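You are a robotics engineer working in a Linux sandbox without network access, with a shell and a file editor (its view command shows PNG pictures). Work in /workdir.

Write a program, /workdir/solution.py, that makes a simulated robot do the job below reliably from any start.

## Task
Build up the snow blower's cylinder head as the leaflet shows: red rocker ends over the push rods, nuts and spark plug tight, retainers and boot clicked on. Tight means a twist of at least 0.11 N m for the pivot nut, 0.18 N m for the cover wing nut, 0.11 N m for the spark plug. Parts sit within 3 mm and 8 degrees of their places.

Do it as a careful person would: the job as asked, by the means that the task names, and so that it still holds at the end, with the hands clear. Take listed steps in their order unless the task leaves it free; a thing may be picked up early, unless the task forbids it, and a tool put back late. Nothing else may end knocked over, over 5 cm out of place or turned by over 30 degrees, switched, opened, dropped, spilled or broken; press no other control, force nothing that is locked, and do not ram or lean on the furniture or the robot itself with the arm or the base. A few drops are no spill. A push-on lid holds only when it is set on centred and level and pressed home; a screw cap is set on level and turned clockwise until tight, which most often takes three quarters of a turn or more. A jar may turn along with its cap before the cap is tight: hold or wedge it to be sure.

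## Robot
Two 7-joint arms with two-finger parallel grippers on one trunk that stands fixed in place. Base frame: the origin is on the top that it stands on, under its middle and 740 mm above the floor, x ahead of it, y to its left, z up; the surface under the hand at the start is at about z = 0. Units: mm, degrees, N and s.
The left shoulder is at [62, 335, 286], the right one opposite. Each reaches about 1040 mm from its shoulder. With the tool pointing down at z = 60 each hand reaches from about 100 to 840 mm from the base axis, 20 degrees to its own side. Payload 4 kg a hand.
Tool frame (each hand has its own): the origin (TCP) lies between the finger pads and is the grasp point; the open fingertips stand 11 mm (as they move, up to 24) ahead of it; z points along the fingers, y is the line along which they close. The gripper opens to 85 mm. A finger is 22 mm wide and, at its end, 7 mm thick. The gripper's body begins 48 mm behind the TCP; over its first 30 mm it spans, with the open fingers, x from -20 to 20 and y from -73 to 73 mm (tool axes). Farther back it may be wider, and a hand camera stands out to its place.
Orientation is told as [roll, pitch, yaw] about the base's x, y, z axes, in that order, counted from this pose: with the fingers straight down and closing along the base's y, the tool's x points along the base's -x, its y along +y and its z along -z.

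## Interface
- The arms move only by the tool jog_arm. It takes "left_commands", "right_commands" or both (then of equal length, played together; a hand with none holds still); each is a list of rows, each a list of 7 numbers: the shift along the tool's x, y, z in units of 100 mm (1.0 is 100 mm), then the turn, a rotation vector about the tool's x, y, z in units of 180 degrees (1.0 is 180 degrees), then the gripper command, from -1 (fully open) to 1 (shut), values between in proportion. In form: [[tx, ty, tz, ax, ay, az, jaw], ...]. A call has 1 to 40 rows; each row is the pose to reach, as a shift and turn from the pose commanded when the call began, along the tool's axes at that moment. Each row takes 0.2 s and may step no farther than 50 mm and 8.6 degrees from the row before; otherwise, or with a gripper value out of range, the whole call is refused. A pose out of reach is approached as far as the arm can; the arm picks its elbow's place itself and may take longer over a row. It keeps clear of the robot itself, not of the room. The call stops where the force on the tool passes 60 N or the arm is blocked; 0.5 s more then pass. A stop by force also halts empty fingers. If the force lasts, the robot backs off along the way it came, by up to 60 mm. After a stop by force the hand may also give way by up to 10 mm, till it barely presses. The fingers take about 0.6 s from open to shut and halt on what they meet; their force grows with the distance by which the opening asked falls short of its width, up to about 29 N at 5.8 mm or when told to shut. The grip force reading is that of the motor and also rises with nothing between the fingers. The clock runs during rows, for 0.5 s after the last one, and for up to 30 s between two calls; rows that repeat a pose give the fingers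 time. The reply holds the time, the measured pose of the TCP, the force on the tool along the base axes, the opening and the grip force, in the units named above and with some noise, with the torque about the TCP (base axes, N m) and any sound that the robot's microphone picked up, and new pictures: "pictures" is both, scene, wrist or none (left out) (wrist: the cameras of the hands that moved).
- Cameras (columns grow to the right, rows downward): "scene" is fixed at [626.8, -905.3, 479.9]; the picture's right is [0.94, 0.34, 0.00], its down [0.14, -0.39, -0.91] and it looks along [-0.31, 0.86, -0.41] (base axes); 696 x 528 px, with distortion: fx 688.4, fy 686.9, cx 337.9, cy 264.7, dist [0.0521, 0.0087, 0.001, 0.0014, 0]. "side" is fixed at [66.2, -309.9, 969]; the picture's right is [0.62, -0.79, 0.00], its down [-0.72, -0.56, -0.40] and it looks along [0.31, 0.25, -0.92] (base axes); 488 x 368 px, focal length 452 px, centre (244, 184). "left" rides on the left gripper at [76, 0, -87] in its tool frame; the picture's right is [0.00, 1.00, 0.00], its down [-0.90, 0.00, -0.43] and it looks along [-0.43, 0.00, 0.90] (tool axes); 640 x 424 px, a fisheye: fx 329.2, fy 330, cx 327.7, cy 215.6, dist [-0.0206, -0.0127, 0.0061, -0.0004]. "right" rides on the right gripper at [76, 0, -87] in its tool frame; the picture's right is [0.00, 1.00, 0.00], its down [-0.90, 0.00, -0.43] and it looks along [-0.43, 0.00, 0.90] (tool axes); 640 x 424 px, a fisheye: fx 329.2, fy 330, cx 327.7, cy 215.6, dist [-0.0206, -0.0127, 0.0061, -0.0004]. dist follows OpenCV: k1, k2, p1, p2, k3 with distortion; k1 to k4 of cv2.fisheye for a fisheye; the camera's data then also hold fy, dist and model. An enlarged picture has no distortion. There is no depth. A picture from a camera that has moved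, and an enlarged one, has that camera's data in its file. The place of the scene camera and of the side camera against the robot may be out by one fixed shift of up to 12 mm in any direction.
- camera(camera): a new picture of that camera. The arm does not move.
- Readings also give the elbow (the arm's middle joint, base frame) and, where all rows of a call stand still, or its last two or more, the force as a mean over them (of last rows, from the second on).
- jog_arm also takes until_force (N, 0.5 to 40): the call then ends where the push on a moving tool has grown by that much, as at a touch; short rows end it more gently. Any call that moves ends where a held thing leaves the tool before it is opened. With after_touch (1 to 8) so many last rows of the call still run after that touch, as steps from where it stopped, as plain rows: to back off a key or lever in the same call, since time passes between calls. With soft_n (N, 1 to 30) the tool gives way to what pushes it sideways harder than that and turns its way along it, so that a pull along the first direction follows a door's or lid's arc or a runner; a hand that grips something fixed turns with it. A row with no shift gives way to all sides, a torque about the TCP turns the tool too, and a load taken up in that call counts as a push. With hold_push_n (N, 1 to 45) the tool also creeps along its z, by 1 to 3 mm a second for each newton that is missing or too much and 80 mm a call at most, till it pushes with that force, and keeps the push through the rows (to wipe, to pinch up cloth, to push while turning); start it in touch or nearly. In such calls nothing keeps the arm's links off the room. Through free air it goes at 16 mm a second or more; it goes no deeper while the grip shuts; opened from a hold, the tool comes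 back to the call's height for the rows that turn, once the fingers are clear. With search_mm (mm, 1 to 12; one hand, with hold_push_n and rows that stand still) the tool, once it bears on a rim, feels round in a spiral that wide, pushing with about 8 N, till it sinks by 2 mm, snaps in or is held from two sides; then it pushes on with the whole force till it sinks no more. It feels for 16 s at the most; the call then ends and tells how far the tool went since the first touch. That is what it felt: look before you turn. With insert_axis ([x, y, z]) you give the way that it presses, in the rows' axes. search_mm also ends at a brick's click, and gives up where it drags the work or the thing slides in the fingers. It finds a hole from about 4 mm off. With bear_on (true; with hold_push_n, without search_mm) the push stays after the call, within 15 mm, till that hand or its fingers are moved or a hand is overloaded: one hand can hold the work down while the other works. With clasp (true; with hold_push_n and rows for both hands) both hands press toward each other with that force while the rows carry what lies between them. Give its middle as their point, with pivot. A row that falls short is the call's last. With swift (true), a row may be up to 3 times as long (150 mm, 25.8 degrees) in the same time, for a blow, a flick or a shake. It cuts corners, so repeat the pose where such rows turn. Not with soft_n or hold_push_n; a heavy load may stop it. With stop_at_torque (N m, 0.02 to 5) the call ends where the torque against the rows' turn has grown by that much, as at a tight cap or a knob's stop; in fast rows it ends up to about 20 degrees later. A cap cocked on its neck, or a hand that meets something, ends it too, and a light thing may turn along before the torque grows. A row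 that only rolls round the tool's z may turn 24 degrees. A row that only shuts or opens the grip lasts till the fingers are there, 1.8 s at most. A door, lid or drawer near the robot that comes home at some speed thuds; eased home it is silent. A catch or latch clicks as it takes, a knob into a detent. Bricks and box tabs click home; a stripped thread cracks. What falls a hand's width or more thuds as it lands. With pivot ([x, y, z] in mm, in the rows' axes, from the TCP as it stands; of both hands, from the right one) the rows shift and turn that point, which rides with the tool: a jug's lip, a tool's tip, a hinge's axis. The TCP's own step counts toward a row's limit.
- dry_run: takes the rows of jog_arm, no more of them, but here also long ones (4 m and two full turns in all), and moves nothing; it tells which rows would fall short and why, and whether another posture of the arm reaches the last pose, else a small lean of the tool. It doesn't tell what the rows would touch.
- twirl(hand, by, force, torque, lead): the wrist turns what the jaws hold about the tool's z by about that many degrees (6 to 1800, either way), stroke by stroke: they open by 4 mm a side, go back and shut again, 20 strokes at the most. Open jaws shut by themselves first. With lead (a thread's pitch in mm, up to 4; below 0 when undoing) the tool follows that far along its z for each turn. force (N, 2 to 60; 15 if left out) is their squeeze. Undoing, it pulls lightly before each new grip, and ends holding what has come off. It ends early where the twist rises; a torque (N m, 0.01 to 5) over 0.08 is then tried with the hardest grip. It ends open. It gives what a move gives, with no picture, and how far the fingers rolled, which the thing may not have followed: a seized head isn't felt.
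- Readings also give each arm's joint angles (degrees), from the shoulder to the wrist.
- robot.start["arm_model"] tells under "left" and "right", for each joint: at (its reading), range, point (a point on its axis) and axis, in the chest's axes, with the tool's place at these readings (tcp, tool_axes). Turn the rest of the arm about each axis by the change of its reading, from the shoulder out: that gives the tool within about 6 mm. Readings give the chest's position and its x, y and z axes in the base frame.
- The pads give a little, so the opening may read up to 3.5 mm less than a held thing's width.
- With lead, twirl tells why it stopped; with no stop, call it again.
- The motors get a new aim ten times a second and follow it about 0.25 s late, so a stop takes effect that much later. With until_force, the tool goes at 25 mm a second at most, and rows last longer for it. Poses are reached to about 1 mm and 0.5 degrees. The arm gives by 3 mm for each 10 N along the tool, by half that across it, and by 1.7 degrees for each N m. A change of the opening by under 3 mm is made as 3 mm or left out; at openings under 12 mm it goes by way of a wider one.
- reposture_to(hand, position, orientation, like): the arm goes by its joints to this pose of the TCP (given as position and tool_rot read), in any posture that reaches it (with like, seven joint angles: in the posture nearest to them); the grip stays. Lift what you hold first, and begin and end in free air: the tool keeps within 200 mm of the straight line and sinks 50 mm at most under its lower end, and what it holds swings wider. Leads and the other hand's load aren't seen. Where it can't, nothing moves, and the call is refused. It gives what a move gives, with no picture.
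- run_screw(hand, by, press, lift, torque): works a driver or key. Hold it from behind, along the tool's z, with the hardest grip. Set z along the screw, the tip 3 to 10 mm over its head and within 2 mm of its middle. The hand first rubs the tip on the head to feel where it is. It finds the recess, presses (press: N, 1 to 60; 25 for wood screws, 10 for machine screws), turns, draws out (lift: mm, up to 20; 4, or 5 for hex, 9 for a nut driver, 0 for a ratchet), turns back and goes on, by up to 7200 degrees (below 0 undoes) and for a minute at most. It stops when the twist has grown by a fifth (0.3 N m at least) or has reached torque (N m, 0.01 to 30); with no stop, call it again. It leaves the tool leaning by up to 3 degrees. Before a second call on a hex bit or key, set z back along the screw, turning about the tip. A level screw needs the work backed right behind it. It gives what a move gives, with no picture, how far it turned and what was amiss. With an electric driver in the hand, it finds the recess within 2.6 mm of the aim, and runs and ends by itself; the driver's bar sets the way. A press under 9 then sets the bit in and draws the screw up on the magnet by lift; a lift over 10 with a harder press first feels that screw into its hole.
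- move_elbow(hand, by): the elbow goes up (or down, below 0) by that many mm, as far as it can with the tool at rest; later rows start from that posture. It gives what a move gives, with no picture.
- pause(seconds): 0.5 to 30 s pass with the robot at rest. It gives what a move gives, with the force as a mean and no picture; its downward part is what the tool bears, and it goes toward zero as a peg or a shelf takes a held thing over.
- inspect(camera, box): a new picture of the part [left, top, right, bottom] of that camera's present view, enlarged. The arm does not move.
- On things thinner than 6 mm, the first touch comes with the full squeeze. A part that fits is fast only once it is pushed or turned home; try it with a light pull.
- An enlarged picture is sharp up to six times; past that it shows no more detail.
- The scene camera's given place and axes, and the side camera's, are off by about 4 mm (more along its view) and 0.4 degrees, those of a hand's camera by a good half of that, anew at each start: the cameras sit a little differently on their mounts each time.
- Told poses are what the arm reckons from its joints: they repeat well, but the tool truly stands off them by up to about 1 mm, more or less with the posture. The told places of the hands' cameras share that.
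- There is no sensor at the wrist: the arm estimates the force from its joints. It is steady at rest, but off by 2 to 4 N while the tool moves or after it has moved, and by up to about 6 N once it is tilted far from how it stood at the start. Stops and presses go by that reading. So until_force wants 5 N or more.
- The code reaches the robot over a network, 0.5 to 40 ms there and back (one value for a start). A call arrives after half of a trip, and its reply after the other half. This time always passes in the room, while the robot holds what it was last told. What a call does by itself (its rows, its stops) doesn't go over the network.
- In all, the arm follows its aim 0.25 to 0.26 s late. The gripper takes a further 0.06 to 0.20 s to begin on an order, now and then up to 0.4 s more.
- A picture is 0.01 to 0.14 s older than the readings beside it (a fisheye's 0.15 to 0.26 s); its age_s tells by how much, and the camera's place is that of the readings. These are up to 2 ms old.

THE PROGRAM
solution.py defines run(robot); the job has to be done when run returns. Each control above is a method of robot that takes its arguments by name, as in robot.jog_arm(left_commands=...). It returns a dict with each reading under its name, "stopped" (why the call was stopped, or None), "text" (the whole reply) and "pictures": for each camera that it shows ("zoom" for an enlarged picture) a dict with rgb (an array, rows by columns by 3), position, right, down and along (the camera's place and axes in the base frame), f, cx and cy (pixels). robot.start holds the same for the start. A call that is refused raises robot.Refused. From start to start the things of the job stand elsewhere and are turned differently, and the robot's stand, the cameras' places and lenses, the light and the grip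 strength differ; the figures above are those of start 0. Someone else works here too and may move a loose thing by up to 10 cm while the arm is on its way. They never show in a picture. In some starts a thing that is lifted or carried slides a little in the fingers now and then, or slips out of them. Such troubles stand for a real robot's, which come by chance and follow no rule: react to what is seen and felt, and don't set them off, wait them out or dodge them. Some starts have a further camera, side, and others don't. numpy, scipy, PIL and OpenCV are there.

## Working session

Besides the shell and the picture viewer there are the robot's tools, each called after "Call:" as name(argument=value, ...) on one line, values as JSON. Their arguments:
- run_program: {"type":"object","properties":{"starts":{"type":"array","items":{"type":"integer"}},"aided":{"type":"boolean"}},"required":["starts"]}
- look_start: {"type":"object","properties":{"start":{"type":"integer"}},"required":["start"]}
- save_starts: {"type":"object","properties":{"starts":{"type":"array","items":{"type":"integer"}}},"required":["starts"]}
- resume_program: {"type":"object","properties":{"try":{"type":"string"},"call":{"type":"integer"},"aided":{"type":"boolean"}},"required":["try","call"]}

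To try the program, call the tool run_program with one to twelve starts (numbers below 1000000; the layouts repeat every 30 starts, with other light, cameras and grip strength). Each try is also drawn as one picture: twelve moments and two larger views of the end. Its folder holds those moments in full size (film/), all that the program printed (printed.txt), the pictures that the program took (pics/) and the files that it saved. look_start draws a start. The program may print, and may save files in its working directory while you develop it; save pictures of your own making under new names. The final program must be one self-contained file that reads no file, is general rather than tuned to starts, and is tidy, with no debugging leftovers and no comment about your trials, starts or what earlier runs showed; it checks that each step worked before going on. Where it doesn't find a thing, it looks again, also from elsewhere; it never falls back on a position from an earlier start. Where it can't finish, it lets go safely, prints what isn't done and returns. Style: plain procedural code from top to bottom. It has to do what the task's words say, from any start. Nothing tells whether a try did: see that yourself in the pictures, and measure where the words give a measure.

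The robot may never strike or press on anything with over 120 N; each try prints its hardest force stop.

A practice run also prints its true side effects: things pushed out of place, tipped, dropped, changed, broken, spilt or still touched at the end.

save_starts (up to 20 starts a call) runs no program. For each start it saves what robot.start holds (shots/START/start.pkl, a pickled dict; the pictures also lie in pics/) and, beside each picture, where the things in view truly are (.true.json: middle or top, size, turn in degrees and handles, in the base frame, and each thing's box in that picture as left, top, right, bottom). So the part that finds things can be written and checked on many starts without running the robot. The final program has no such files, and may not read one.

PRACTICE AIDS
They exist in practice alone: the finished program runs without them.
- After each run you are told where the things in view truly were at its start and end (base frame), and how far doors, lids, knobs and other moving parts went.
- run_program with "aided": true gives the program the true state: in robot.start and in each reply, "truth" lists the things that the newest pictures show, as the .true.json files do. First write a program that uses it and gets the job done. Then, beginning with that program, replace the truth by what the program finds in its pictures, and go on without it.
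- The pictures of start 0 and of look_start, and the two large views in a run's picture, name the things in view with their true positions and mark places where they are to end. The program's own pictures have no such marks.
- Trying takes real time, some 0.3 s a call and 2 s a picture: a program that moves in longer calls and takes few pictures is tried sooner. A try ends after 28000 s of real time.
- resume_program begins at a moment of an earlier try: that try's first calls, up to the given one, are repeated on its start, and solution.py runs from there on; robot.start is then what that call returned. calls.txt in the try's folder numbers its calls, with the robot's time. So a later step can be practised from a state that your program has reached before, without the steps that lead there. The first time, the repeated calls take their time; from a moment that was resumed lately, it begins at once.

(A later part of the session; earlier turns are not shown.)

```bash
cd /workdir; cat src/57_survey.py
```

```text
# --------------------------------------------------------------------------------------
# Locating the head, the boards and the leaflet
# --------------------------------------------------------------------------------------

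BENCH_COLOUR, DECK_COLOUR = np.array([177.0, 150.0, 110.6]), np.array([155.0, 155.0, 155.0])


def colour_gain(views, grid, colour):
    """The factors that give the surface under this grid its known colour."""
    seen = np.concatenate([sampled(view["smooth"], view, grid).reshape(-1, 3) for view in views])
    return colour / np.median(seen[(seen.max(axis=1) < 245) & (seen.max(axis=1) > 5)], axis=0)


def find_rectangle(views, colour, size, grid, allowed, yaws=range(0, 180, 3)):
    """The pose on the grid at which a rectangle of this colour stands out best from what is round it."""
    masks = [unclaimed(view, [name for name in things if things[name]["kind"] not in ("trunk", "arm base")]) for view in views]
    seen = sum(sampled(mask, view, grid) for view, mask in zip(views, masks))
    picture = sum(sampled((2 * colour_maps(view)[colour] - 1) * mask, view, grid) for view, mask in zip(views, masks))
    picture /= np.maximum(seen, 1)
    step = grid[0, 1, 0] - grid[0, 0, 0]
    offsets = level_grid((0, 0), step * int((norm(size) / 2 + 25) / step), step)
    best = (-np.inf, None)
    for yaw in yaws:
        beyond = (np.abs(offsets @ turn(Z * yaw))[..., :2] - np.array(size) / 2).max(axis=2)
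        within, round_it = (beyond < 0) & (beyond > -35), (beyond > 0) & (beyond < 18)
        kernel = np.float32(within / within.sum() - round_it / round_it.sum())
        scores = np.where(allowed, cv2.filter2D(picture, -1, kernel, borderType=cv2.BORDER_CONSTANT), -np.inf)
        if scores.max() > best[0]:
            best = (scores.max(), upright(*grid.reshape(-1, 3)[scores.argmax(), :2], 0, yaw))
    return best[1]


def fit_level(kind, starts, views, covers=(), reaches=(14, 8, 4, 3)):
    """The best fit of a thing that stands on the bench, from these starting poses, as (edge match, pose)."""
    poses = [levelled(refine(SHAPES[kind], T, views, firmness_of((12, 12, 0.03, 0.01, 0.01, 6)), reaches, covers))
             for T in starts]
    return max([(edge_match(SHAPES[kind], T, views, covers), T) for T in poses], key=lambda fit: fit[0])


def head_guesses(views, colour, centre, radius):
    grid = level_grid(centre, radius + 130, 4, DECK)
    T = find_rectangle(views, colour, (168, 118), grid, np.linalg.norm(grid[..., :2] - centre[:2], axis=2) < radius)
    return [T, T @ upright(0, 0, 0, 180)]


def find_head(views, centre, radius):
    return fit_level("head", head_guesses(views, "grey", centre, radius), views)


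def find_furnishings(views):
    """Locates the head, the boards to its left and right and the leaflet behind them. Tells whether all were seen."""
    state["gain"] = {views[0]["hand"]: colour_gain(views, level_grid((330, -120), 230, 8), BENCH_COLOUR)}
    head_match, head = find_head(views, np.array([330.0, -170.0, 0]), 330)
    grid = level_grid(head[:3, 3], 540, 4, 12)
    away = grid - head[:3, 3]
    beside = (np.linalg.norm(away, axis=2) > 150) & (np.linalg.norm(away, axis=2) < 390)
    boards = [find_rectangle(views, "board", size, grid, beside & (side * away @ unit([-0.4, 1, 0]) > 110))
              for size, side in (((200, 170), 1), ((220, 170), -1))]
    row = np.degrees(np.arctan2(*(boards[1] - boards[0])[1::-1, 3]))
    matches = [head_match]
    for name, T in zip(WOODEN, boards):
        match, T = fit_level(name, [T @ upright(0, 0, 0, 90 * round(wrap(row - yaw_of(T)) / 90))], views,
                             [(SHAPES["head"]["solids"], head)])
        things[name] = {"kind": name, "pose": T}
        matches.append(match)
    things["head"] = {"kind": "head", "pose": head}
    state["bench"] = bench = upright(*things["small board"]["pose"][:2, 3], 0, yaw_of(things["small board"]["pose"]))
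    grid = level_grid(apply(bench, (380, 190, 0)), 400, 4)
    T = find_rectangle(views, "foreign", (430, 40), grid, np.abs(apply(inv(bench), grid)[..., :2] - (380, 175)).max(axis=2) < 70,
                       yaw_of(bench) + np.arange(-20, 21, 2))
    match, T = fit_level("leaflet", [T @ pose(None, (x, -20, 0)) for x in (-20, 0, 20)], views)
    things["leaflet"] = {"kind": "leaflet", "pose": T}
    log("furnishings", np.round(matches + [match], 2))
    return min(matches) > 0.2


def move_head(T):
    for thing in things.values():
        if "seat" in thing:
            thing["pose"] = T @ inv(things["head"]["pose"]) @ thing["pose"]
    things["head"]["pose"] = T


def on_head(T):
    return inv(things["head"]["pose"]) @ T


def fit_head(guesses, views, covers=()):
    """The best fit of the head near these guesses, as (edge match, pose). The parts on it hide some of it."""
    fitted_parts = [(SHAPES[thing["kind"]]["solids"], on_head(thing["pose"])) for thing in things.values() if "seat" in thing]
    starts = [shifted(T, (x, y, 0)) for T in guesses for x in (0, -8, 8) for y in (0, -8, 8)]
    return max([fit_level("head", [T], views, [*covers, *[(solids, T @ P) for solids, P in fitted_parts]], (16, 12, 6, 3))
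                for T in starts], key=lambda fit: fit[0])


def find_head_again(hand):
    """Looks for the head round where it stood: from several sides, or from where the hand is if that holds a part."""
    head = things["head"]["pose"]
    target = head[:3, 3] + 50 * Z
    views = [snap(hand, target, 220)] if state["held"][hand] else look_at(hand, target, 220, 400, 3, list(things))
    if views:
        match, T = fit_head([head, *head_guesses(views, "foreign", head[:3, 3], 130)], views)
        log("head again", round(match, 2), step_between(head, T), fit=("head", T, views, ()))
        if match > 0.25:
            move_head(T)
            state["lost"].pop("head", None)


def calibrate_on_head(hand):
    """Finds the colour cast and the mounting error of this hand's camera from views of the head."""
    activate(hand)
    state["gain"].setdefault(hand, state["gain"]["right"])
    for _ in range(3):
        middle = things["head"]["pose"][:3, 3]
        views = look_at(hand, middle + 60 * Z, 115, 280, 4, ["head"])
        if not views:
            return
        before, state["gain"][hand] = state["gain"][hand], colour_gain(views, level_grid(middle, 45, 3, DECK), DECK_COLOUR)
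        match, T = find_head(views, middle, 110)
        if match > 0.25 and norm(T[:3, 3] - middle) < 30:
            T = calibrate(hand, T, views)
            log("calibrated", hand, len(views), round(match, 2), state["mount"][hand], step_between(things["head"]["pose"], T), fit=("head", T, [aligned(view) for view in views], ()))
            return move_head(T)
        state["gain"][hand] = before
        find_head_again(hand)
    raise Trouble("the cylinder head was not found again from close by")


def survey_bench():
    """Finds the furnishings from high over the bench and sets up both hand cameras."""
    for x, aside, z in ((330, 0, 490), (280, 70, 520), (370, 120, 500)):
        lookout = pose(turn(Z * 215) @ turn(Y * -6) @ DOWN, (x, min(-250, tool_pose("left")[1, 3] - 300) - aside, z))
        follow("right", sweep("right", tool_pose("right"), lookout) + [lookout] * 2)
        if find_furnishings([snap("right", np.array([*p, 0.0]), 420) for p in ((230, 50), (380, -190), (500, -420))]):
            break
    else:
        raise Trouble("the cylinder head and the parts boards were not found")
    park("right")
    behind = apply(inv(state["bench"]), tool_pose("left")[:3, 3])[1]
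    glide("left", shifted(tool_pose("left"), -state["bench"][:3, 1] * max(0, behind - 120)))
    for hand in HANDS:
        calibrate_on_head(hand)


# --------------------------------------------------------------------------------------
# Keeping track of the loose parts
# --------------------------------------------------------------------------------------

COUNTS = {"spring": 2, "retainer": 2, "rod": 2, "rocker": 2, "nut": 2, "plug": 1, "cover": 1, "wing nut": 1, "boot": 1}
SURE = 0.58     # from this sureness on, a fit is taken to be a part


def loose_parts(kinds=tuple(COUNTS)):
    return [name for name, thing in things.items() if thing["kind"] in kinds and "seat" not in thing]


def seated_at(place):
    return next((name for name, thing in things.items() if "seat" in thing and norm(thing["seat"] - place) < 0.1), None)


def missing_kinds():
    kinds = [thing["kind"] for thing in things.values()]
    return [kind for kind in COUNTS if kinds.count(kind) < COUNTS[kind]]


def is_plausible(kind, T):
    """Whether the part could lie there: not in another part or the leaflet, nor where close looks have twice denied it."""
    x, y, _ = apply(inv(things["leaflet"]["pose"]), T[:3, 3])
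    return ((abs(x) > 216 or y < -3) and all(norm(things[name]["pose"][:3, 3] - T[:3, 3]) > 9 for name in loose_parts())
            and sum(denied == kind and norm(place - T[:3, 3]) < 30 for denied, place in state["mistaken"]) < 2)


def add_part(kind, T):
    """Notes a part that was missing. Tells whether it did."""
    if kind not in missing_kinds() or not is_plausible(kind, T):
        return False
    name = next(name for name in (kind + " 1", kind + " 2") if name not in things)
    things[name] = {"kind": kind, "pose": T @ FLIP if kind == "retainer" and T[2, 2] < 0 else T, "failed": []}
    if kind not in missing_kinds():
        state["lost"].pop(kind, None)
    log("found", name, T[:3, 3], T[:3, 2])
    return True


def forget(name, last_seen):
    log("forget", name, last_seen)
    state["lost"][things.pop(name)["kind"]] = last_seen * (1, 1, 0)


def forget_vanished(views):
    for name in loose_parts():
        kind, T = things[name]["kind"], things[name]["pose"]
        clear, masks = showing(T[:3, 3], views, [unclaimed(view, [name]) for view in views], 0.99)
        if clear and kind != "rod" and fitted(kind, T, clear, masks, bulky([name]))[0] < 0.42:
            forget(name, T[:3, 3])


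def note_rods_in_holders(views):
    for x in (-80, 80) if "rod" in missing_kinds() else ():
        T = things["small board"]["pose"] @ pose(None, (x, 60, 45))
        covers = bulky() + [(SHAPES["small board"]["solids"], things["small board"]["pose"])]
        T = refine(SHAPES["rod"], T, views, firmness_of((1.5, 1.5, 0.4, 1, 1, 1)), (5, 3), covers)
        log("rod in holder", round(edge_match(SHAPES["rod"], T, views, covers), 2))
        if edge_match(SHAPES["rod"], T, views, covers) > 0.5:
            add_part("rod", T)


def note_parts(views, centre, radius):
    """Brings what is known about the loose parts round the centre up to date."""
    forget_vanished(views)
    note_rods_in_holders(views)
    masks = [unclaimed(view) for view in views]
    for middle, extent in find_sites(views, masks, centre, radius + 40, "orange", (45,)) if "cover" in missing_kinds() else ():
        for sureness, kind, T in identify((middle + 30 * Z, extent), ["cover"], views, masks):
            if sureness > SURE - 0.08:
                add_part(kind, T)
    tried = []
    while True:
        masks = [unclaimed(view) for view in views]
        fits = []
        for site in find_sites(views, masks, centre, radius):
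            if site[1] < 70 and not any(norm(site[0] - middle) < 2.5 and abs(site[1] - extent) < 2.5 for middle, extent in tried):
                kinds = [kind for kind in missing_kinds() if kind != "cover"]
                found = [(sureness + 0.25 * min(1, SHAPES[kind]["radius"] / site[1]), kind, T)
                         for sureness, kind, T in identify(site, kinds, views, masks, tries=2)
                         if sureness > SURE and is_plausible(kind, T)]
                log("site", site[0][:2], site[1], [(round(fit[0], 2), fit[1]) for fit in found])
                if found:
                    fits.append(max(found, key=lambda fit: fit[0]))
                else:
                    tried.append(site)
        if not [add_part(kind, T) for _, kind, T in sorted(fits, key=lambda fit: -fit[0])].count(True):
            return


def search_round(hand, centre, radius, count=2):
    """Looks for parts round the centre, from other sides than before."""
    earlier = state.setdefault("searched from", {}).setdefault((*np.round(centre[:2] / 60), radius), [])
    views = look_at(hand, centre + 10 * Z, radius + 25, 150 + 1.5 * radius, count, loose_parts(["cover"]), earlier)
    earlier += [eye_of(view) for view in views]
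    for board in WOODEN:
        if views and norm(things[board]["pose"][:3, 3] - centre) < 120:
            match, T = fit_level(board, [things[board]["pose"]], views, bulky())
            log("board", round(match, 2), step_between(things[board]["pose"], T), fit=(board, T, views, bulky()))
            if match > 0.3:
                things[board]["pose"] = T
    if views:
        note_parts(views, centre, radius)


def direction_bins(across):
    return np.round(np.arctan2(across[:, 1], across[:, 0]) / np.pi * 8).astype(int) % 8


def stray_edges(view, known):
    """For eight directions, how near each pixel lies to such an edge that the known (shape, pose) pairs don't account for."""
    dx, dy = [cv2.Sobel(np.log(view["smooth"] + 20), -1, *order, scale=0.25) for order in ((1, 0), (0, 1))]
    slopes = [np.linalg.norm(dx * np.cos(a) + dy * np.sin(a), axis=2) for a in np.arange(8) * np.pi / 8]
    slopes = np.float32([np.maximum(0, slopes[i] - 1.5 * slopes[i - 4]) for i in range(8)])
    maps = slopes ** 2 / (slopes ** 2 + 0.12 ** 2)
    for form, T in known:
        edges = edge_evidence(form, T, view, 1, [(other_form["solids"], P) for other_form, P in known if P is not T])
        for (u, v), i in zip(pixels(view, edges["points"]).round().astype(int).tolist(), direction_bins(edges["across"])):
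            for j in (i - 1, i, i - 7):
                cv2.circle(maps[j], (u, v), 5, 0, -1)
    maps = np.array([cv2.GaussianBlur(cv2.dilate(layer, np.ones((7, 7), np.uint8)), (0, 0), 2) for layer in maps])
    return maps - 0.7 * np.array([cv2.blur(layer, (41, 41)) for layer in maps])


def resting_places(kind, R, cloud):
    """Where on the head's cloud of points a part that is turned by R (in the head's axes) comes to rest, in steps of 3 mm."""
    tops = np.zeros((101, 101))
    np.maximum.at(tops, tuple(np.round(cloud[:, :2] / 3).astype(int).T + 50), cloud[:, 2])
    points = SHAPES[kind]["cloud"] @ R.T
    points = points[np.argsort(points[:, 2])]
    cells, lowest_in_cell = np.unique(np.round(0.8 * points[:, :2] / 3).astype(int), axis=0, return_index=True)
    heights = np.max([tops[17 + i:84 + i, 25 + j:76 + j] - z for (i, j), z in zip(cells, points[lowest_in_cell, 2])], axis=0)
    return np.dstack([*np.mgrid[-99:100:3, -75:76:3], heights]).reshape(-1, 3)


def poses_on_head(kind, views, known):
    """The poses on the head at which a part's outline meets the most stray edges, the best first."""
    head, form = things["head"]["pose"], SHAPES[kind]
    cloud = np.concatenate([apply(on_head(T), other_form["cloud"]) for other_form, T in known])
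    maps, found = [stray_edges(view, known) for view in views], []
    for R in attitudes(kind):
        places, T = apply(head, resting_places(kind, R, cloud)), head @ pose(R, DECK * Z)
        scores = np.zeros(len(places))
        for view, layers in zip(views, maps):
            edges = edge_evidence(form, T, view, 1)
            some = slice(None, None, len(edges["points"]) // 40 + 1)
            u, v = np.clip(pixels(view, places[:, None] + edges["points"][some] - T[:3, 3]).round().astype(int),
                           0, np.array(layers.shape[:0:-1]) - 1).transpose(2, 0, 1)
            scores += layers[direction_bins(edges["across"][some]), v, u].mean(axis=1)
        found.append((scores.max(), pose(T, places[scores.argmax()])))
    return [T for _, T in sorted(found, key=lambda entry: -entry[0])]


def note_parts_on_head(views, kinds):
    """Notes missing parts that have dropped on the head, where colours tell too little."""
    for kind in set(kinds) & set(missing_kinds()) - {"cover"}:
        known = [(SHAPES[thing["kind"]], thing["pose"]) for name, thing in things.items() if name == "head" or "seat" in thing]
        covers = [(form["solids"], T) for form, T in known]
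        seats = [things["head"]["pose"] @ pose(None, place) for step, place in STEPS if step == kind and not seated_at(place)]
        starts = poses_on_head(kind, views, known)[:16] + seats + [T for seat in seats for T in look_alikes(kind, seat)]
        fits = [close_fit(kind, [T], views, firmness_of((3, 3, 3, 10, 10, 10)), covers) for T in starts]
        T = max(fits, key=lambda fit: fit[0])[1]
        fits += [close_fit(kind, [P], views, firmness_of((3, 3, 3, 10, 10, 10)), covers) for P in look_alikes(kind, T)]
        match, T = max(fits, key=lambda fit: fit[0])
        log("on head", kind, np.round([fit[0] for fit in fits], 2), on_head(T)[:3, 3], fit=(kind, T, views, covers))
        if match > 0.45:
            add_part(kind, T)


def search_head(kinds):
    middle = things["head"]["pose"][:3, 3]
    activate(hand_for(middle))
    views = look_at(state["hand"], middle + 60 * Z, 115, 280, 3, list(things), state.get("head seen from", ()))
    state["head seen from"] = [eye_of(view) for view in views[:1]]
    if views:
        match, T = fit_head([things["head"]["pose"]], views)
        if match > 0.25:
            move_head(T)
            note_parts_on_head(views, kinds)


def hand_for(point):
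    """The hand that has the best view of the point, the one at work if it will do."""
    def sides(hand):
        return sum(reach_margin(hand, rolled(hand, point + 110 * Z + 45 * turn(Z * yaw) @ X, -Z, 0)) > 6
                   for yaw in range(0, 360, 45))

    hand = state["hand"]
    return hand if sides(hand) >= min(6, sides(other(hand))) else other(hand)


def search_for(kinds):
    """Looks over the bench, ever wider and with both hands, until no part of these kinds is missing."""
    zones = [(things[name]["pose"][:3, 3], 190) for name in (*WOODEN, "head")]
    outskirts = [(apply(state["bench"], (x, y, 0)), 190) for x, y in ((240, -200), (520, -170), (0, -200), (650, 30),
                                                                      (-170, 30), (40, 170))]
    clues = [(state["lost"][kind], 130) for kind in kinds if kind in state["lost"]]
    for hand, places in (("right", clues + zones), ("right", clues + zones[:2]), ("left", clues + zones[::2]),
                         ("right", outskirts + zones)):
        for centre, radius in places:
            if set(kinds) & set(missing_kinds()):
                activate(hand_for(centre) if radius < 190 else hand)
                search_round(state["hand"], centre, radius)
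        if not set(kinds) & set(missing_kinds()):
            return
        if clues or len(places) > 3:
            search_head(kinds)
    state["mistaken"] = []
```

```bash
cd /workdir; cat src/60_planning.py; ps aux | grep mock | head; ls -la tmp/mock
```

```text
# --------------------------------------------------------------------------------------
# Planning a move: a grasp, and where the part goes with it (to its seat, or down again on the bench)
# --------------------------------------------------------------------------------------

ROUND = ("spring", "retainer", "rod", "nut", "plug", "boot")
REVERSIBLE = ("spring", "rod")

# Where the pads may bear: the closing axis (None: any across z), the width, the two ends of the
# line of contact, and whether the part can be fitted in that grip.
GRIPS = {
    "spring": [(None, 20, -10 * Z, 10 * Z, True), (Z, 22, -8 * X, 8 * X, False), (Z, 22, -8 * Y, 8 * Y, False)],
    "retainer": [(None, 22, -3.5 * Z, 3.5 * Z, True), (Z, 8, -9 * X, 9 * X, False), (Z, 8, -9 * Y, 9 * Y, False)],
    "rod": [(None, 6, 12 * Z, 31 * Z, True), (None, 6, -12 * Z, -31 * Z, True), (None, 6, -10 * Z, 10 * Z, False),
            (Z, 66.4, -2 * X, 2 * X, False)],
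    "rocker": [(X, 12, (0, 19, -2.5), (0, 35, -2.5), True), (X, 10, (0, -19, -3.5), (0, -35, -4.5), True),
               (X, 13.7, (0, -11, -1), (0, 11, -1), False), (Z, 11, (0, -11, -1), (0, 11, -1), False),
               (Y, 72, (-4.5, 0, -4.2), (4.5, 0, -4.2), False)],
    "nut": [(None, 16.6, -6 * Z, 6 * Z, True), (Z, 13, -7 * X, 7 * X, False), (Z, 13, -7 * Y, 7 * Y, False)],
    "plug": [(None, 12, -3 * Z, 20 * Z, True), (Z, 59.6, -2.4 * X, 2.4 * X, False), (Z, 59.6, -2.4 * Y, 2.4 * Y, False)],
    "cover": [(None, 29.6, 28 * Z, 39 * Z, True)],
    "wing nut": [(Y, 16, -8.5 * Z, 0.5 * Z, True), (X, 37.4, 1 * Z, 8 * Z, True),
                 (Y, 4, (15, 0, -1), (15, 0, 8), False), (Y, 4, (-15, 0, -1), (-15, 0, 8), False)],
    "boot": [(None, 20, -8 * Z, 16 * Z, True)],
}
LEAN = {"retainer": 35, "nut": 24, "spring": 14, "rocker": 20, "wing nut": 10}   # a part rights itself from this lean
FIT_TILT = {"rod": 50}     # how far the tool may stand off the part's axis while the part is fitted
PAD_PLACES = np.array([(across, depth) for across in (0, -4, 4, -8, 8) for depth in (-6, -3, -1.5, 0, 1.5, 3, 5, 8)])
KNOWN_GRASPS = {}


def closing_axes(axis, P):
    """The directions in the part's frame along which the fingers might close."""
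    if axis is not None:
        return [axis, -axis]
    level = np.cross(P[2, :3], Z)
    level = unit(level) if norm(level) > 0.15 else X
    return [turn(Z * azimuth) @ level for azimuth in range(0, 360, 15)]


def grasps(kind, P):
    """Grasps of a part at the pose P, the firmest first. Their pose is the tool's, in the part's frame."""
    key = (kind, *P[2].round(3))
    if key not in KNOWN_GRASPS:
        KNOWN_GRASPS[key] = sorted(list_grasps(kind, P), key=lambda grasp: -grasp["merit"])
    return KNOWN_GRASPS[key]


def list_grasps(kind, P):
    found = []
    for axis, width, one_end, other_end, fits in GRIPS[kind]:
        line = np.linspace(one_end, other_end, 21)
        tips = np.array([(x, y * (width / 2 + 13), fingertip(width)) for x in (-11, 11) for y in (-1, 1)])
        for y in closing_axes(axis, P):
            if abs(y @ P[2, :3]) > 0.72:
                continue
            down = -Z if abs(y[2]) < 0.5 else unit(y * (y @ P[2, :3]) - P[2, :3])
            for swing in np.arange(-180, 180, 7.5):
                z = turn(y * swing) @ down
                tilt = angle(z, -P[2, :3])
                if tilt > 57:
                    continue
                R = np.column_stack([np.cross(y, z), y, z])
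                middles = np.c_[PAD_PLACES[:, 0], 0 * PAD_PLACES[:, 0], fingertip(width) - PAD_PLACES[:, 1]]
                on_pad = middles[:, None] + (line - line[10]) @ R
                covered = ((np.abs(on_pad[..., 0]) < 10.5) & (on_pad[..., 2] < fingertip(width) - 0.8)).mean(axis=1)
                length = covered * norm(line[-1] - line[0])
                origins = line[10] - middles @ R.T
                low = apply(P, origins)[:, 2] + (tips @ R.T @ P[2, :3]).min()
                family = (width, *line[10], *np.round(R, 2).ravel())
                for i in np.flatnonzero((length > 3.9) & (low > 0.9)):
                    merit = (min(length[i], 11) * 0.5 + 2 * covered[i] - 0.2 * abs(PAD_PLACES[i, 0]) - (tilt / 30) ** 2
                             - 4 * abs(y @ P[2, :3]) - 0.05 * abs(PAD_PLACES[i, 1] - 3))
                    found.append({"pose": pose(R, origins[i]), "width": width, "fits": fits, "merit": merit,
                                  "family": family, "off axis": angle(z, -Z)})
    return found


def access(hand, T, width, cloud, sideways=True, spare=(12, 7)):
    """How the hand gets to the pose T from above: the room there, the fingers' opening and the poses on the way down."""
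    near = cloud[np.linalg.norm(cloud - T[:3, 3], axis=1) < 125]
    room, opening = max([(min(finger_clearance(T, width, opening, near), 4) + 0.1 * (opening - width), opening)
                         for opening in np.minimum(OPEN, np.add(width, spare)).tolist()])
    room -= 0.1 * (opening - width)
    if room < 0.8 or palm_clearance(T, cloud) < 6:
        return None
    for back in (0, 50, 110) if sideways and T[2, 2] > -0.98 else (0,):
        raised = shifted(T, Z * 12)
        turn_up = shifted(raised, -T[:3, 2] * back)
        way = straight(T, raised, 6) + straight(raised, turn_up, 17)
        way += straight(turn_up, shifted(turn_up, Z * max(20, CRUISE - turn_up[2, 3])), 20)
        if all(finger_clearance(A, width, opening, cloud) > min(room - 0.3, 3) and palm_clearance(A, cloud) > 6
               and reach_margin(hand, A) > -2 for A in way) and can_follow(hand, [T] + way, best_posture(hand, T)):
            return {"room": room, "opening": opening,
                    "way": [shifted(turn_up, Z * max(0, 33 - back)), raised, T]}
    return None


def within_reach(hand, T):
    if reach_margin(hand, T) < 3 or arm_clearance(hand, T) < 0:
        return False
    joints = best_posture(hand, T)
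    return elbow_room(hand, joints) > 65 and (joints[5] < 28 or abs(joints[6]) < 160)


def awkwardness(hand, T):
    """How near the arm comes to its limits at this pose; 0 at best."""
    return (abs(roll_of(hand, T)) / 150 + max(0, 20 - reach_margin(hand, T)) / 12
            + np.maximum(0, np.abs(best_posture(hand, T))[[0, 3, 4, 6]] - (100, 130, 100, 125)) @ (1 / 25, 1 / 12, 1 / 30, 1 / 25))


def seat_for(hand, name, grasp, seats):
    """The best way to bring the part to one of its seats in this grasp."""
    kind = things[name]["kind"]
    flip = FLIP if kind in REVERSIBLE and grasp["pose"][2, 2] > 0 else np.eye(4)
    if not grasp["fits"] or angle((flip @ grasp["pose"])[:3, 2], -Z) > FIT_TILT.get(kind, 0) + 0.5:
        return None
    cloud = obstacles([name], seats[0][:3, 3], 260)
    options = []
    for seat in seats:
        T = seat @ flip @ grasp["pose"]
        if within_reach(hand, T) and finger_clearance(T, grasp["width"], grasp["width"] + 7, cloud) > 0.8:
            options.append((min(finger_clearance(T, grasp["width"], grasp["width"] + 12, cloud), 5)
                            - 1.6 * awkwardness(hand, T), seat @ flip, T))
    for _, seat, T in sorted(options, key=lambda option: -option[0]):
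        entry = access(hand, T, grasp["width"], cloud, sideways=False)
        if entry:
            return {**entry, "pose": seat, "seated": True}
    return None


def openness(name, points, overhang=False):
    """For places on the bench: the height of the surface, the room round them, and how good they are for this part.

    With overhang, only places just inside a board's edge count, where a lying rod's end can be taken at a slant."""
    cloud = obstacles([name])
    level, room = np.zeros(len(points)), cKDTree(cloud[cloud[:, 2] > 14, :2]).query(points[:, :2])[0]
    beyond = np.min([(np.abs(apply(inv(things[board]["pose"]), points)[:, :2]) - SHAPES[board]["corners"][:, :2].max(axis=0))
                     .max(axis=1) for board in WOODEN], axis=0)
    level[beyond < 0] = 11.8
    room = room * (np.abs(beyond + 12) < 2) if overhang else np.minimum(room, np.where(beyond < 0, -2.2 * beyond, beyond + 5))
    low_parts = [thing["pose"][:2, 3] for other_name, thing in things.items() if other_name not in (name, *WOODEN)]
    room = np.minimum(room, cKDTree(low_parts).query(points[:, :2])[0] - 10)
    tall = cKDTree(cloud[cloud[:, 2] > 85, :2]).query(points[:, :2])[0]
    return level, room, np.minimum(room, 65) + np.minimum(tall, 170) / 4


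def free_spots(name, overhang=False):
    """Open, level places on the bench or the boards where the part can be set down, the best first."""
    step = 4 if overhang else 20
    grid = apply(state["bench"], [(x, y, 0) for x in range(-130, 620, step) for y in range(-190, 130, step)])
    grid[:, 2], room, merit = openness(name, grid, overhang)
    spots = []
    for i in np.argsort(np.linalg.norm(grid - things[name]["pose"][:3, 3], axis=1) / 15 - merit):
        if room[i] > max(34, SHAPES[things[name]["kind"]]["radius"] + 8) and all(norm(grid[i] - spot) > 70 for spot in spots):
            spots.append(grid[i])
    return spots[:7]


def rests_for(kind, grasp, moves):
    """Poses over the origin in which the part can be let go from this grasp, each with the pose it then settles in.

    Each of the moves that are to follow, bar the last, can turn the part by a quarter."""
    z = grasp["pose"][:3, 2]
    ups = [Z, -Z] if kind in REVERSIBLE or moves > 2 and kind not in ("plug", "cover") else [Z]
    if moves > 1 or kind == "rod":
        ups += {"rocker": [X, -X], "wing nut": [Y, -Y], "cover": []}.get(kind, [unit(-z * (1, 1, 0))] if abs(z[2]) < 0.99 else [])
    rests = []
    for up in ups:
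        if kind == "rod" and abs(up[2]) > 0.5 or angle(up, -z) > 57 + LEAN.get(kind, 0):
            continue
        lean = min(LEAN.get(kind, 0) if abs(up[2]) > 0.5 else 10, max(0, angle(up, -z) - 30)) * (kind in LEAN)
        held, settled = [pose(turn_between(u, Z)) for u in (turn(unit(np.cross(up, -z)) * lean) @ up, up)]
        held, settled = [shifted(P, -Z * lowest(kind, P)) for P in (held, settled)]
        low = apply(held @ grasp["pose"], finger_hull(grasp["width"], grasp["width"] + 7)["corners"])[:, 2].min()
        if 1.3 - low < (5 if kind == "rocker" else 2.5 if kind in LEAN else 0.3) and angle(up, -z) - lean < 57.5:
            rests.append((shifted(held, Z * max(0, 1.3 - low)), settled))
    return rests


def rest_for(hand, name, grasp, seats, moves, memo):
    """A way to set the part down from this grasp, so that this many more moves bring it to its seat."""
    kind, G = things[name]["kind"], grasp["pose"]
    for held, settled in rests_for(kind, grasp, moves):
        places = [(number, upright(*spot, yaw)) for number, (spot, _) in enumerate(memo["spots"]) for yaw in range(0, 360, 20)]
        places = [(awkwardness(hand, place @ held @ G) + 0.2 * number, number, place) for number, place in places
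                  if within_reach(hand, place @ held @ G)]
        for _, number, place in sorted(places, key=lambda option: option[0]):
            P = place @ settled
            key = (number, moves, *np.round(P[:3, 2] * 2), *np.round(P[:3, 1] * 2 * (kind not in ROUND)))
            entry = (memo.get(key, True) and memo["tries"] > 0
                     and access(hand, place @ held @ G, grasp["width"], memo["spots"][number][1]))
            if entry and key not in memo:
                memo[key] = any(move_by(either, name, P, seats, moves, memo, 1) for either in (hand, other(hand)))
                memo["tries"] -= not memo[key]
            if entry and memo[key]:
                return {**entry, "pose": place @ held, "settled": P, "seated": False}
    return None


def move_by(hand, name, P, seats, moves, memo, choices=6):
    """The first of this many moves that bring the part from the pose P to its seat."""
    kind = things[name]["kind"]
    cloud = obstacles([name], P[:3, 3])
    own = SHAPES[kind]["cloud"]
    best, tried = {"merit": -np.inf}, {}
    for grasp in grasps(kind, P):
        G, width = grasp["pose"], grasp["width"]
        if grasp["merit"] + 3.3 < best["merit"] or choices == 0:
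            break
        off_axis = min(grasp["off axis"], 180 - grasp["off axis"]) if kind in REVERSIBLE else grasp["off axis"]
        if moves == 1 and (not grasp["fits"] or off_axis > FIT_TILT.get(kind, 0) + 0.5) or tried.get(grasp["family"], 0) > 3:
            continue
        if moves > 1 and not rests_for(kind, grasp, moves - 1) or among(P @ G, things[name]["failed"], 12, 20):
            continue
        if grasp["family"] not in tried:
            tried[grasp["family"]] = 0 if within_reach(hand, P @ G) and palm_clearance(P @ G, cloud) > 0 else 9
        merit = grasp["merit"] - awkwardness(hand, P @ G)
        pick = tried[grasp["family"]] < 9 and merit + 3.3 > best["merit"] and access(hand, P @ G, width, cloud)
        if not pick or hull_distance(finger_hull(pick["opening"], pick["opening"]), apply(inv(G), own)) < 1.5:
            continue
        merit += min(pick["room"], 3.5)
        if merit <= best["merit"]:
            continue
        place = seat_for(hand, name, grasp, seats) if moves == 1 else rest_for(hand, name, grasp, seats, moves - 1, memo)
        tried[grasp["family"]] += 1
        if place:
            choices -= 1
            best = max(best, {"hand": hand, "grasp": grasp, "pick": pick, "place": place, "moves": moves,
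                              "merit": merit - awkwardness(hand, place["way"][-1])}, key=lambda move: move["merit"])
    return best if "hand" in best else None


def plan_move(name, seats, hands):
    memo = {"spots": [(spot, obstacles([name], spot)) for spot in free_spots(name, things[name]["kind"] == "rod")]}
    for moves in (1, 2, 3, 4):
        plans = []
        for hand in hands:
            if plans and max(awkwardness(hands[0], plans[0][end]["way"][-1]) for end in ("pick", "place")) < 2.5:
                break
            memo["tries"] = 25
            plans += filter(None, [move_by(hand, name, things[name]["pose"], seats, moves, memo)])
        if plans:
            return max(plans, key=lambda plan: plan["merit"])
    return None


# --------------------------------------------------------------------------------------
# Planning a push, for a part that lies where no grasp will do
# --------------------------------------------------------------------------------------

PUSH_GAP = 6


def push_ends(name):
    """The shifts along the bench that are free and take the part to a more open place, the best first."""
    T, kind = things[name]["pose"], things[name]["kind"]
    points = apply(T, SHAPES[kind]["cloud"][::3])
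    bodies = [(body, inv(thing["pose"])) for other_name, thing in things.items() for body in SHAPES[thing["kind"]]["solids"]
              if other_name != name and norm(thing["pose"][:3, 3] - T[:3, 3]) < SHAPES[thing["kind"]]["radius"] + 110]
    shifts = []
    for heading in range(0, 360, 15):
        for length in range(10, 71, 10):
            shift = length * turn(Z * heading) @ X
            if any(inside(body, apply(to_body, points + shift), 2.5).any() for body, to_body in bodies):
                break
            shifts += [shift] * (length > 10)
    merit = openness(name, T[:3, 3] + np.array([0 * X, *shifts]))[2]
    return [shifts[i] for i in np.argsort(-merit[1:]) if merit[1 + i] > merit[0] + 3]


def push_start(name, R, direction, height):
    """The tool pose with the fingertips at this height just behind the part, if it stands that high."""
    points = apply(things[name]["pose"], SHAPES[things[name]["kind"]]["cloud"])
    if points[:, 2].max() < height + 4.5 or points[:, 2].min() > height:
        return None
    hull = finger_hull(PUSH_GAP, PUSH_GAP)
    corners = hull["corners"] @ R.T
    nose = corners[corners[:, 2] < corners[:, 2].min() + 4].mean(axis=0)
    T = pose(R, (points[points[:, 2] > height + 2].mean(axis=0) - nose) * (1, 1, 0) + Z * (height - corners[:, 2].min()))
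    while hull_distance(hull, apply(inv(T), points)) < 3:
        T = shifted(T, -1.5 * direction)
    return T


def plan_push(name, hands):
    """A push with the fingertips, as the hand, its way to the start and its pose at the end."""
    middle = things[name]["pose"][:3, 3]
    others, everything = obstacles([name], middle), obstacles((), middle)
    turns = [turn(Z * yaw) @ turn(Y * tilt) @ turn(Z * spin) @ DOWN for tilt in (0, 25, 45)
             for yaw in range(0, 360, 30 if tilt else 15) for spin in ((0, 90, 180, 270) if tilt else (0,))]
    stances = [(hand, R, awkwardness(hand, T) + angle(R[:, 2], -Z) / 25) for hand in hands for R in turns
               for T in [pose(R, middle - R[:, 2] * 20)] if within_reach(hand, T) and palm_clearance(T, others) > -12]
    for shift in push_ends(name):
        direction = unit(shift)
        for hand, R, _ in sorted(stances, key=lambda stance: stance[2] - 3 * min(0, stance[1][:, 2] @ direction)):
            square = max(abs(R[:, 0] @ direction), abs(R[:, 1] @ direction), R[:, 2] @ direction + 0.3) > 0.9
            for start in [push_start(name, R, direction, height) for height in (2.5, 14.3)] if square else ():
                if start is None or not within_reach(hand, start) or among(start, things[name]["failed"], 12, 20):
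                    continue
                end = shifted(start, shift + 3 * direction)
                entry = (within_reach(hand, end) and access(hand, start, PUSH_GAP, everything, spare=(0,))
                         and all(room_round(T, PUSH_GAP, 0, others) > 1.2 and palm_clearance(T, others) > 6
                                 for T in straight(start, end, 8))
                         and access(hand, end, PUSH_GAP, others, spare=(0,)))
                if entry:
                    return hand, access(hand, start, PUSH_GAP, everything, spare=(0,))["way"], end
    return None
agent    10819  0.0  0.1   5260  4248 ?        S    23:18   0:00 /bin/bash ./allmock.sh 15 16 21 10
agent    10824  0.0  0.0   3660  2416 ?        S    23:18   0:00 xargs -P2 -I{} sh -c timeout 500 python3 -u mock.py worlds/{} > ../tmp/mock/{}.txt 2>&1 || echo "{} TIMEOUT" >> ../tmp/mock/{}.txt
agent    10825  0.0  0.1   5260  4260 ?        S    23:18   0:00 sh -c timeout 500 python3 -u mock.py worlds/15 > ../tmp/mock/15.txt 2>&1 || echo "15 TIMEOUT" >> ../tmp/mock/15.txt
agent    10826  0.0  0.0   7696  3236 ?        S    23:18   0:00 timeout 500 python3 -u mock.py worlds/15
agent    10827  0.0  0.1   5260  4248 ?        S    23:18   0:00 sh -c timeout 500 python3 -u mock.py worlds/16 > ../tmp/mock/16.txt 2>&1 || echo "16 TIMEOUT" >> ../tmp/mock/16.txt
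agent    10828  0.0  0.0   7696  3236 ?        S    23:18   0:00 timeout 500 python3 -u mock.py worlds/16
agent    10934  0.0  0.0   4320  2636 ?        S    23:19   0:00 grep mock
total 28
drwxr-xr-x 2 agent agent 4096 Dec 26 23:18 .
drwxr-xr-x 4 agent agent 4096 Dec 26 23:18 ..
-rw-r--r-- 1 agent agent  234 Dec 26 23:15 13.txt
-rw-r--r-- 1 agent agent    0 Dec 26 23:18 15.txt
-rw-r--r-- 1 agent agent    0 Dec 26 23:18 16.txt
-rw-r--r-- 1 agent agent  187 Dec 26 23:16 26.txt
-rw-r--r-- 1 agent agent  165 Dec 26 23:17 5.txt
-rw-r--r-- 1 agent agent  232 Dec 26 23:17 6.txt
-rw-r--r-- 1 agent agent  168 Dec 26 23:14 7.txt
```

```bash
cd /workdir; cat src/70_handling.py
```

```text
# --------------------------------------------------------------------------------------
# Looking closely, picking up and setting down
# --------------------------------------------------------------------------------------


def fingers_in(view):
    return [(finger_solids(view["gap"], view["gap"]), view["tool"])]


def neighbours(name):
    """The solids that may hide some of this part."""
    middle = things[name]["pose"][:3, 3]
    return [(SHAPES[thing["kind"]]["solids"], thing["pose"]) for other_name, thing in things.items()
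            if other_name != name and norm(thing["pose"][:3, 3] - middle) < SHAPES[thing["kind"]]["radius"] + 120]


def close_fit(kind, starts, views, firmness, covers, reach=3.0):
    """The best fit on the edges of close views, as (edge match, pose). The first start is the likeliest."""
    per_mm = min(view["f"] / norm(starts[0][:3, 3] - eye_of(view)) for view in views)
    poses = [refine(SHAPES[kind], T, views, firmness, [int(mm * per_mm) + 2 for mm in (reach, reach / 2, 0.6)], covers)
             for T in starts]
    fits = [(edge_match(SHAPES[kind], T, views, covers, max(1.0, 0.2 * per_mm)), T) for T in poses]
    return max(fits, key=lambda fit: fit[0] + 0.08 * (fit is fits[0]))


def nut_uprightness(T, view):
    """Above 0 if the view confirms the way up of this pose of a nut, whose underside is countersunk; 0 if it can't tell."""
    facing = unit(eye_of(view) - T[:3, 3]) @ T[:3, 2]
    if abs(facing) < 0.25:
        return 0.0
    rays = np.array([turn(Z * azimuth) @ X for azimuth in np.arange(0, 360, 7.5)])
    centres = level_grid((0, 0), 0.5, 0.125, 6.3 * np.sign(facing))[:9, :9].reshape(-1, 1, 3)
    inner, outer = [sampled(view["smooth"], view, apply(T, centres + rays * radius)).mean(axis=2) for radius in (4.2, 4.65)]
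    contrast = np.median(np.abs(np.log((inner + 10) / (outer + 10))), axis=1).max()
    log("ring", round(facing, 2), round(contrast, 3))
    return facing * np.clip(0.036 - contrast, -0.02, 0.02)


def carried_way_up(before, T):
    """The pose T of a retainer with the way up that it had before. One that toppled lies on the face it fell toward."""
    up = before[:3, 2]
    if abs(up @ T[:3, 2]) < 0.35:
        up = -Z * (up[:2] @ (T - before)[:2, 3])
    return T if up @ T[:3, 2] >= 0 else T @ FLIP


def spun_level(T):
    """The same pose of a round part, with its x axis level."""
    x = np.cross(Z, T[:3, 2])
    return T if norm(x) < 0.15 else pose(np.column_stack([unit(x), np.cross(T[:3, 2], unit(x)), T[:3, 2]]), T[:3, 3])


def examine(name):
    """Looks at a loose part from close by and renews its pose."""
    thing = things[name]
    kind, size, middle = thing["kind"], SHAPES[thing["kind"]]["radius"], thing["pose"][:3, 3]
    views, aloft = [], lowest(kind, thing["pose"]) > 18
    for hand in (hand_for(middle), other(hand_for(middle))):
        if widest_angle([middle - eye_of(view) for view in views]) < 20:
            activate(hand)
            views += look_at(hand, middle, max(35, 1.2 * size + (16 if kind == "rod" else 8)), 180 + size, 2,
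                             [name, "head"] if aloft else [name], thing.setdefault("seen from", []))
    thing["seen from"] = [eye_of(view) for view in views] if thing["failed"] else []
    masks = [unclaimed(view, [name]) for view in views]
    if views and aloft:
        starts = [shifted(thing["pose"], Z * lift) for lift in (0, -4, 4)] + look_alikes(kind, thing["pose"])
        match, T = close_fit(kind, starts, views, firmness_of((2, 2, 3, 5, 5, 10)), neighbours(name))
        sureness = match + 0.2
    elif views and kind == "rod":
        sureness, T = best_fit(kind, [thing["pose"]], views, masks, neighbours(name))
    else:
        fits = identify((middle, size / 2 + 8), [kind], views, masks, [name])
        sureness, _, T = fits[0] if fits else (0, None, None)
    log("examine", name, round(sureness, 2), T is None or (T[:3, 3], T[:3, 2]), fit=T is not None and (kind, T, views, ()))
    if sureness < 0.5:
        forget(name, middle)
        state["mistaken"].append((kind, middle))
        raise Trouble("the %s is not where it was seen" % kind)
    for _ in range(3) if kind == "nut" else ():
        uprightness = sum(nut_uprightness(T, view) for view in views)
        T = T if uprightness >= 0 else T @ FLIP
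        if abs(uprightness) > 0.004:
            break
        views += look_at(state["hand"], T[:3, 3], 35, 180 + size, 1, [name], [eye_of(view) for view in views])
        T = close_fit(kind, [T], views, firmness_of((1, 1, 0.4, 2, 2, 2)), neighbours(name), 1.5)[1]
    T = carried_way_up(thing["pose"], T) if kind == "retainer" else T
    thing["pose"] = spun_level(T) if kind in ROUND and kind != "plug" else T


def held_pose(hand):
    return tool_pose(hand) @ state["grip"]


def look_in_hand(hand):
    """Renews the held part's pose in the hand, where it may have slid or swung."""
    kind = things[state["held"][hand]]["kind"]
    if finger_gap(hand) < 2.5:
        raise Trouble("the %s slipped out of the fingers" % kind)
    view = snap(hand, held_pose(hand)[:3, 3], SHAPES[kind]["radius"] + 14)
    pads = pose(None, (0, 0, fingertip(finger_gap(hand)) - 5))
    starts = [view["tool"] @ pads @ pose(turn(Y * swing), (x, 0, z)) @ inv(pads) @ state["grip"]
              for swing in (0, -12, 12) for x, z in ((0, 0), (0, 4), (0, 8), (-4, 2), (4, 2))]
    match, T = close_fit(kind, starts, [view], firmness_of((1.5, 0.5, 1.5, 1, 4, 2), view["tool"]), fingers_in(view))
    log("in hand", round(match, 2), step_between(state["grip"], inv(view["tool"]) @ T), fit=(kind, T, [view], fingers_in(view)))
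    state["grip"] = inv(view["tool"]) @ T


def withdraw(hand):
    """Lifts the hand clear of whatever is on the bench."""
    here, gap = tool_pose(hand), max(state["opening"][hand], finger_gap(hand))
    if here[2, 3] < CRUISE:
        cloud = obstacles([state["held"][hand]], here[:3, 3])
        ways = [straight(here, back, 12) + straight(back, shifted(back, Z * max(1, CRUISE - back[2, 3])), 20)
                for back in (shifted(here, 12 * Z - here[:3, 2] * length) for length in (0, 50, 110))]
        follow(hand, max(ways, key=lambda way: min(min(finger_clearance(T, gap, gap, cloud), palm_clearance(T, cloud), 1)
                                                   for T in way[1:])))


def pick_up(name, plan):
    hand, thing, grasp = plan["hand"], things[name], plan["grasp"]
    kind, planned = thing["kind"], thing["pose"]
    activate(hand)
    thing["failed"].append(plan["pick"]["way"][-1])
    travel(hand, plan["pick"]["way"][0], opening=plan["pick"]["opening"])
    view = snap(hand, planned[:3, 3], SHAPES[kind]["radius"] + 12)
    covers = fingers_in(view) + neighbours(name)
    match, T = close_fit(kind, [planned], [view], firmness_of((1.5, 1.5, 0.4, 0.5, 0.5, 1)), covers, 2)
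    log("standoff", round(match, 2), step_between(planned, T), fit=(kind, T, [view], covers))
    if match < 0.2 or norm((T - planned)[:3, 3]) > 1.5 + len(thing["failed"]):
        raise Trouble("the %s is not seen where it should be under the hand" % kind)
    thing["pose"] = T
    top, raised, goal = [shifted(A, T[:3, 3] - planned[:3, 3]) for A in plan["pick"]["way"]]
    glide(hand, raised, 15)
    glide(hand, goal, 6, 1, until_force=9)
    if norm(tool_pose(hand)[:3, 3] - goal[:3, 3]) < 2.5:
        state["grip"] = inv(tool_pose(hand)) @ T
        state["grip"][1, 3] *= kind not in ROUND
        set_opening(hand, 0)
        log("gap", finger_gap(hand), grasp["width"])
        if -(9 if kind == "boot" else 4) < finger_gap(hand) - grasp["width"] < 2:
            state["held"][hand] = name
        if not state["held"][hand] or not glide(hand, raised, 6, until_force=16) and finger_gap(hand) > 2.5:
            state["held"][hand] = None
            set_opening(hand, plan["pick"]["opening"])
    if state["held"][hand]:
        thing["failed"] = []
    if not follow(hand, straight(tool_pose(hand), raised, 6) + straight(raised, top, 15)) or not state["held"][hand]:
        raise Trouble("the %s was not picked up" % kind)


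def push(name, hand, way, end):
    """Slides the part along the bench with the fingertips."""
    top, raised, start = way
    activate(hand)
    things[name]["failed"].append(start)
    travel(hand, top, opening=PUSH_GAP)
    glide(hand, raised, 15, 2)
    if not glide(hand, start, 6, 1, until_force=9):
        raise Trouble("the fingers did not get down behind the %s" % things[name]["kind"])
    glide(hand, end, 5, 1, until_force=10)
    direction = unit((end - start)[:3, 3])
    pushed = (tool_pose(hand) - start)[:3, 3] @ direction - 3
    things[name]["pose"] = shifted(things[name]["pose"], direction * max(0, pushed))
    glide(hand, shifted(tool_pose(hand), -5 * direction), 5)
    withdraw(hand)


def hang(hand):
    """How far the held part may reach below the fingers."""
    form = SHAPES[things[state["held"][hand]]["kind"]]
    return float(max(0, np.linalg.norm(apply(state["grip"], form["corners"]), axis=1).max() - 15))


def rise(hand, by):
    here = tool_pose(hand)
    clear = shifted(here, Z * min(by, 12))
    return follow(hand, straight(here, clear, 6) + straight(clear, shifted(here, Z * by), 25))


def let_go(hand, opening):
    things[state["held"][hand]]["pose"] = held_pose(hand)
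    set_opening(hand, opening)
    state["held"][hand] = None


def set_down(hand, place):
    name, goal = state["held"][hand], place["way"][-1]
    kind = things[name]["kind"]
    travel(hand, shifted(goal, Z * 40), hang(hand))
    look_in_hand(hand)
    lean = turn_between((goal @ state["grip"])[:3, 2], place["pose"][:3, 2])
    if 4 < norm(rotvec_of(lean)) < 30 and within_reach(hand, pose(lean @ goal[:3, :3], goal[:3, 3])):
        goal = pose(lean @ goal[:3, :3], goal[:3, 3])
    fingers = apply(goal, finger_hull(finger_gap(hand), place["opening"])["corners"])[:, 2].min()
    goal = shifted(goal, Z * max(lowest(kind, place["pose"]) - lowest(kind, goal @ state["grip"]),
                                 lowest(kind, place["settled"]) + 1.2 - fingers))
    glide(hand, shifted(goal, Z * 6), 15)
    glide(hand, shifted(goal, -Z * 0.5), 2.5, 1, until_force=6)
    let_go(hand, place["opening"])
    things[name]["pose"] = pose(place["settled"], (*things[name]["pose"][:2, 3], place["settled"][2, 3]))
    rise(hand, 50)


def put_aside(hand):
    """Sets the held part down on an open spot, leaning as it does now."""
    name = state["held"][hand]
    for spot in free_spots(name):
        for yaw in sorted(range(-180, 180, 20), key=abs):
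            T = pose(turn(Z * yaw) @ tool_pose(hand)[:3, :3])
            P = T @ state["grip"]
            fingers = apply(T, finger_hull(finger_gap(hand), finger_gap(hand) + 12)["corners"])[:, 2].min()
            T = shifted(T, spot - P[:3, 3] * (1, 1, 0) + Z * max(-lowest(things[name]["kind"], P), 1.3 - fingers))
            entry = within_reach(hand, T) and access(hand, T, finger_gap(hand) + 5, obstacles([name], spot), False)
            if entry:
                P = T @ state["grip"]
                return set_down(hand, {**entry, "pose": P, "settled": shifted(P, Z * (spot[2] - lowest(things[name]["kind"], P)))})
    raise Trouble("there is no room to set the %s down" % things[name]["kind"])
```

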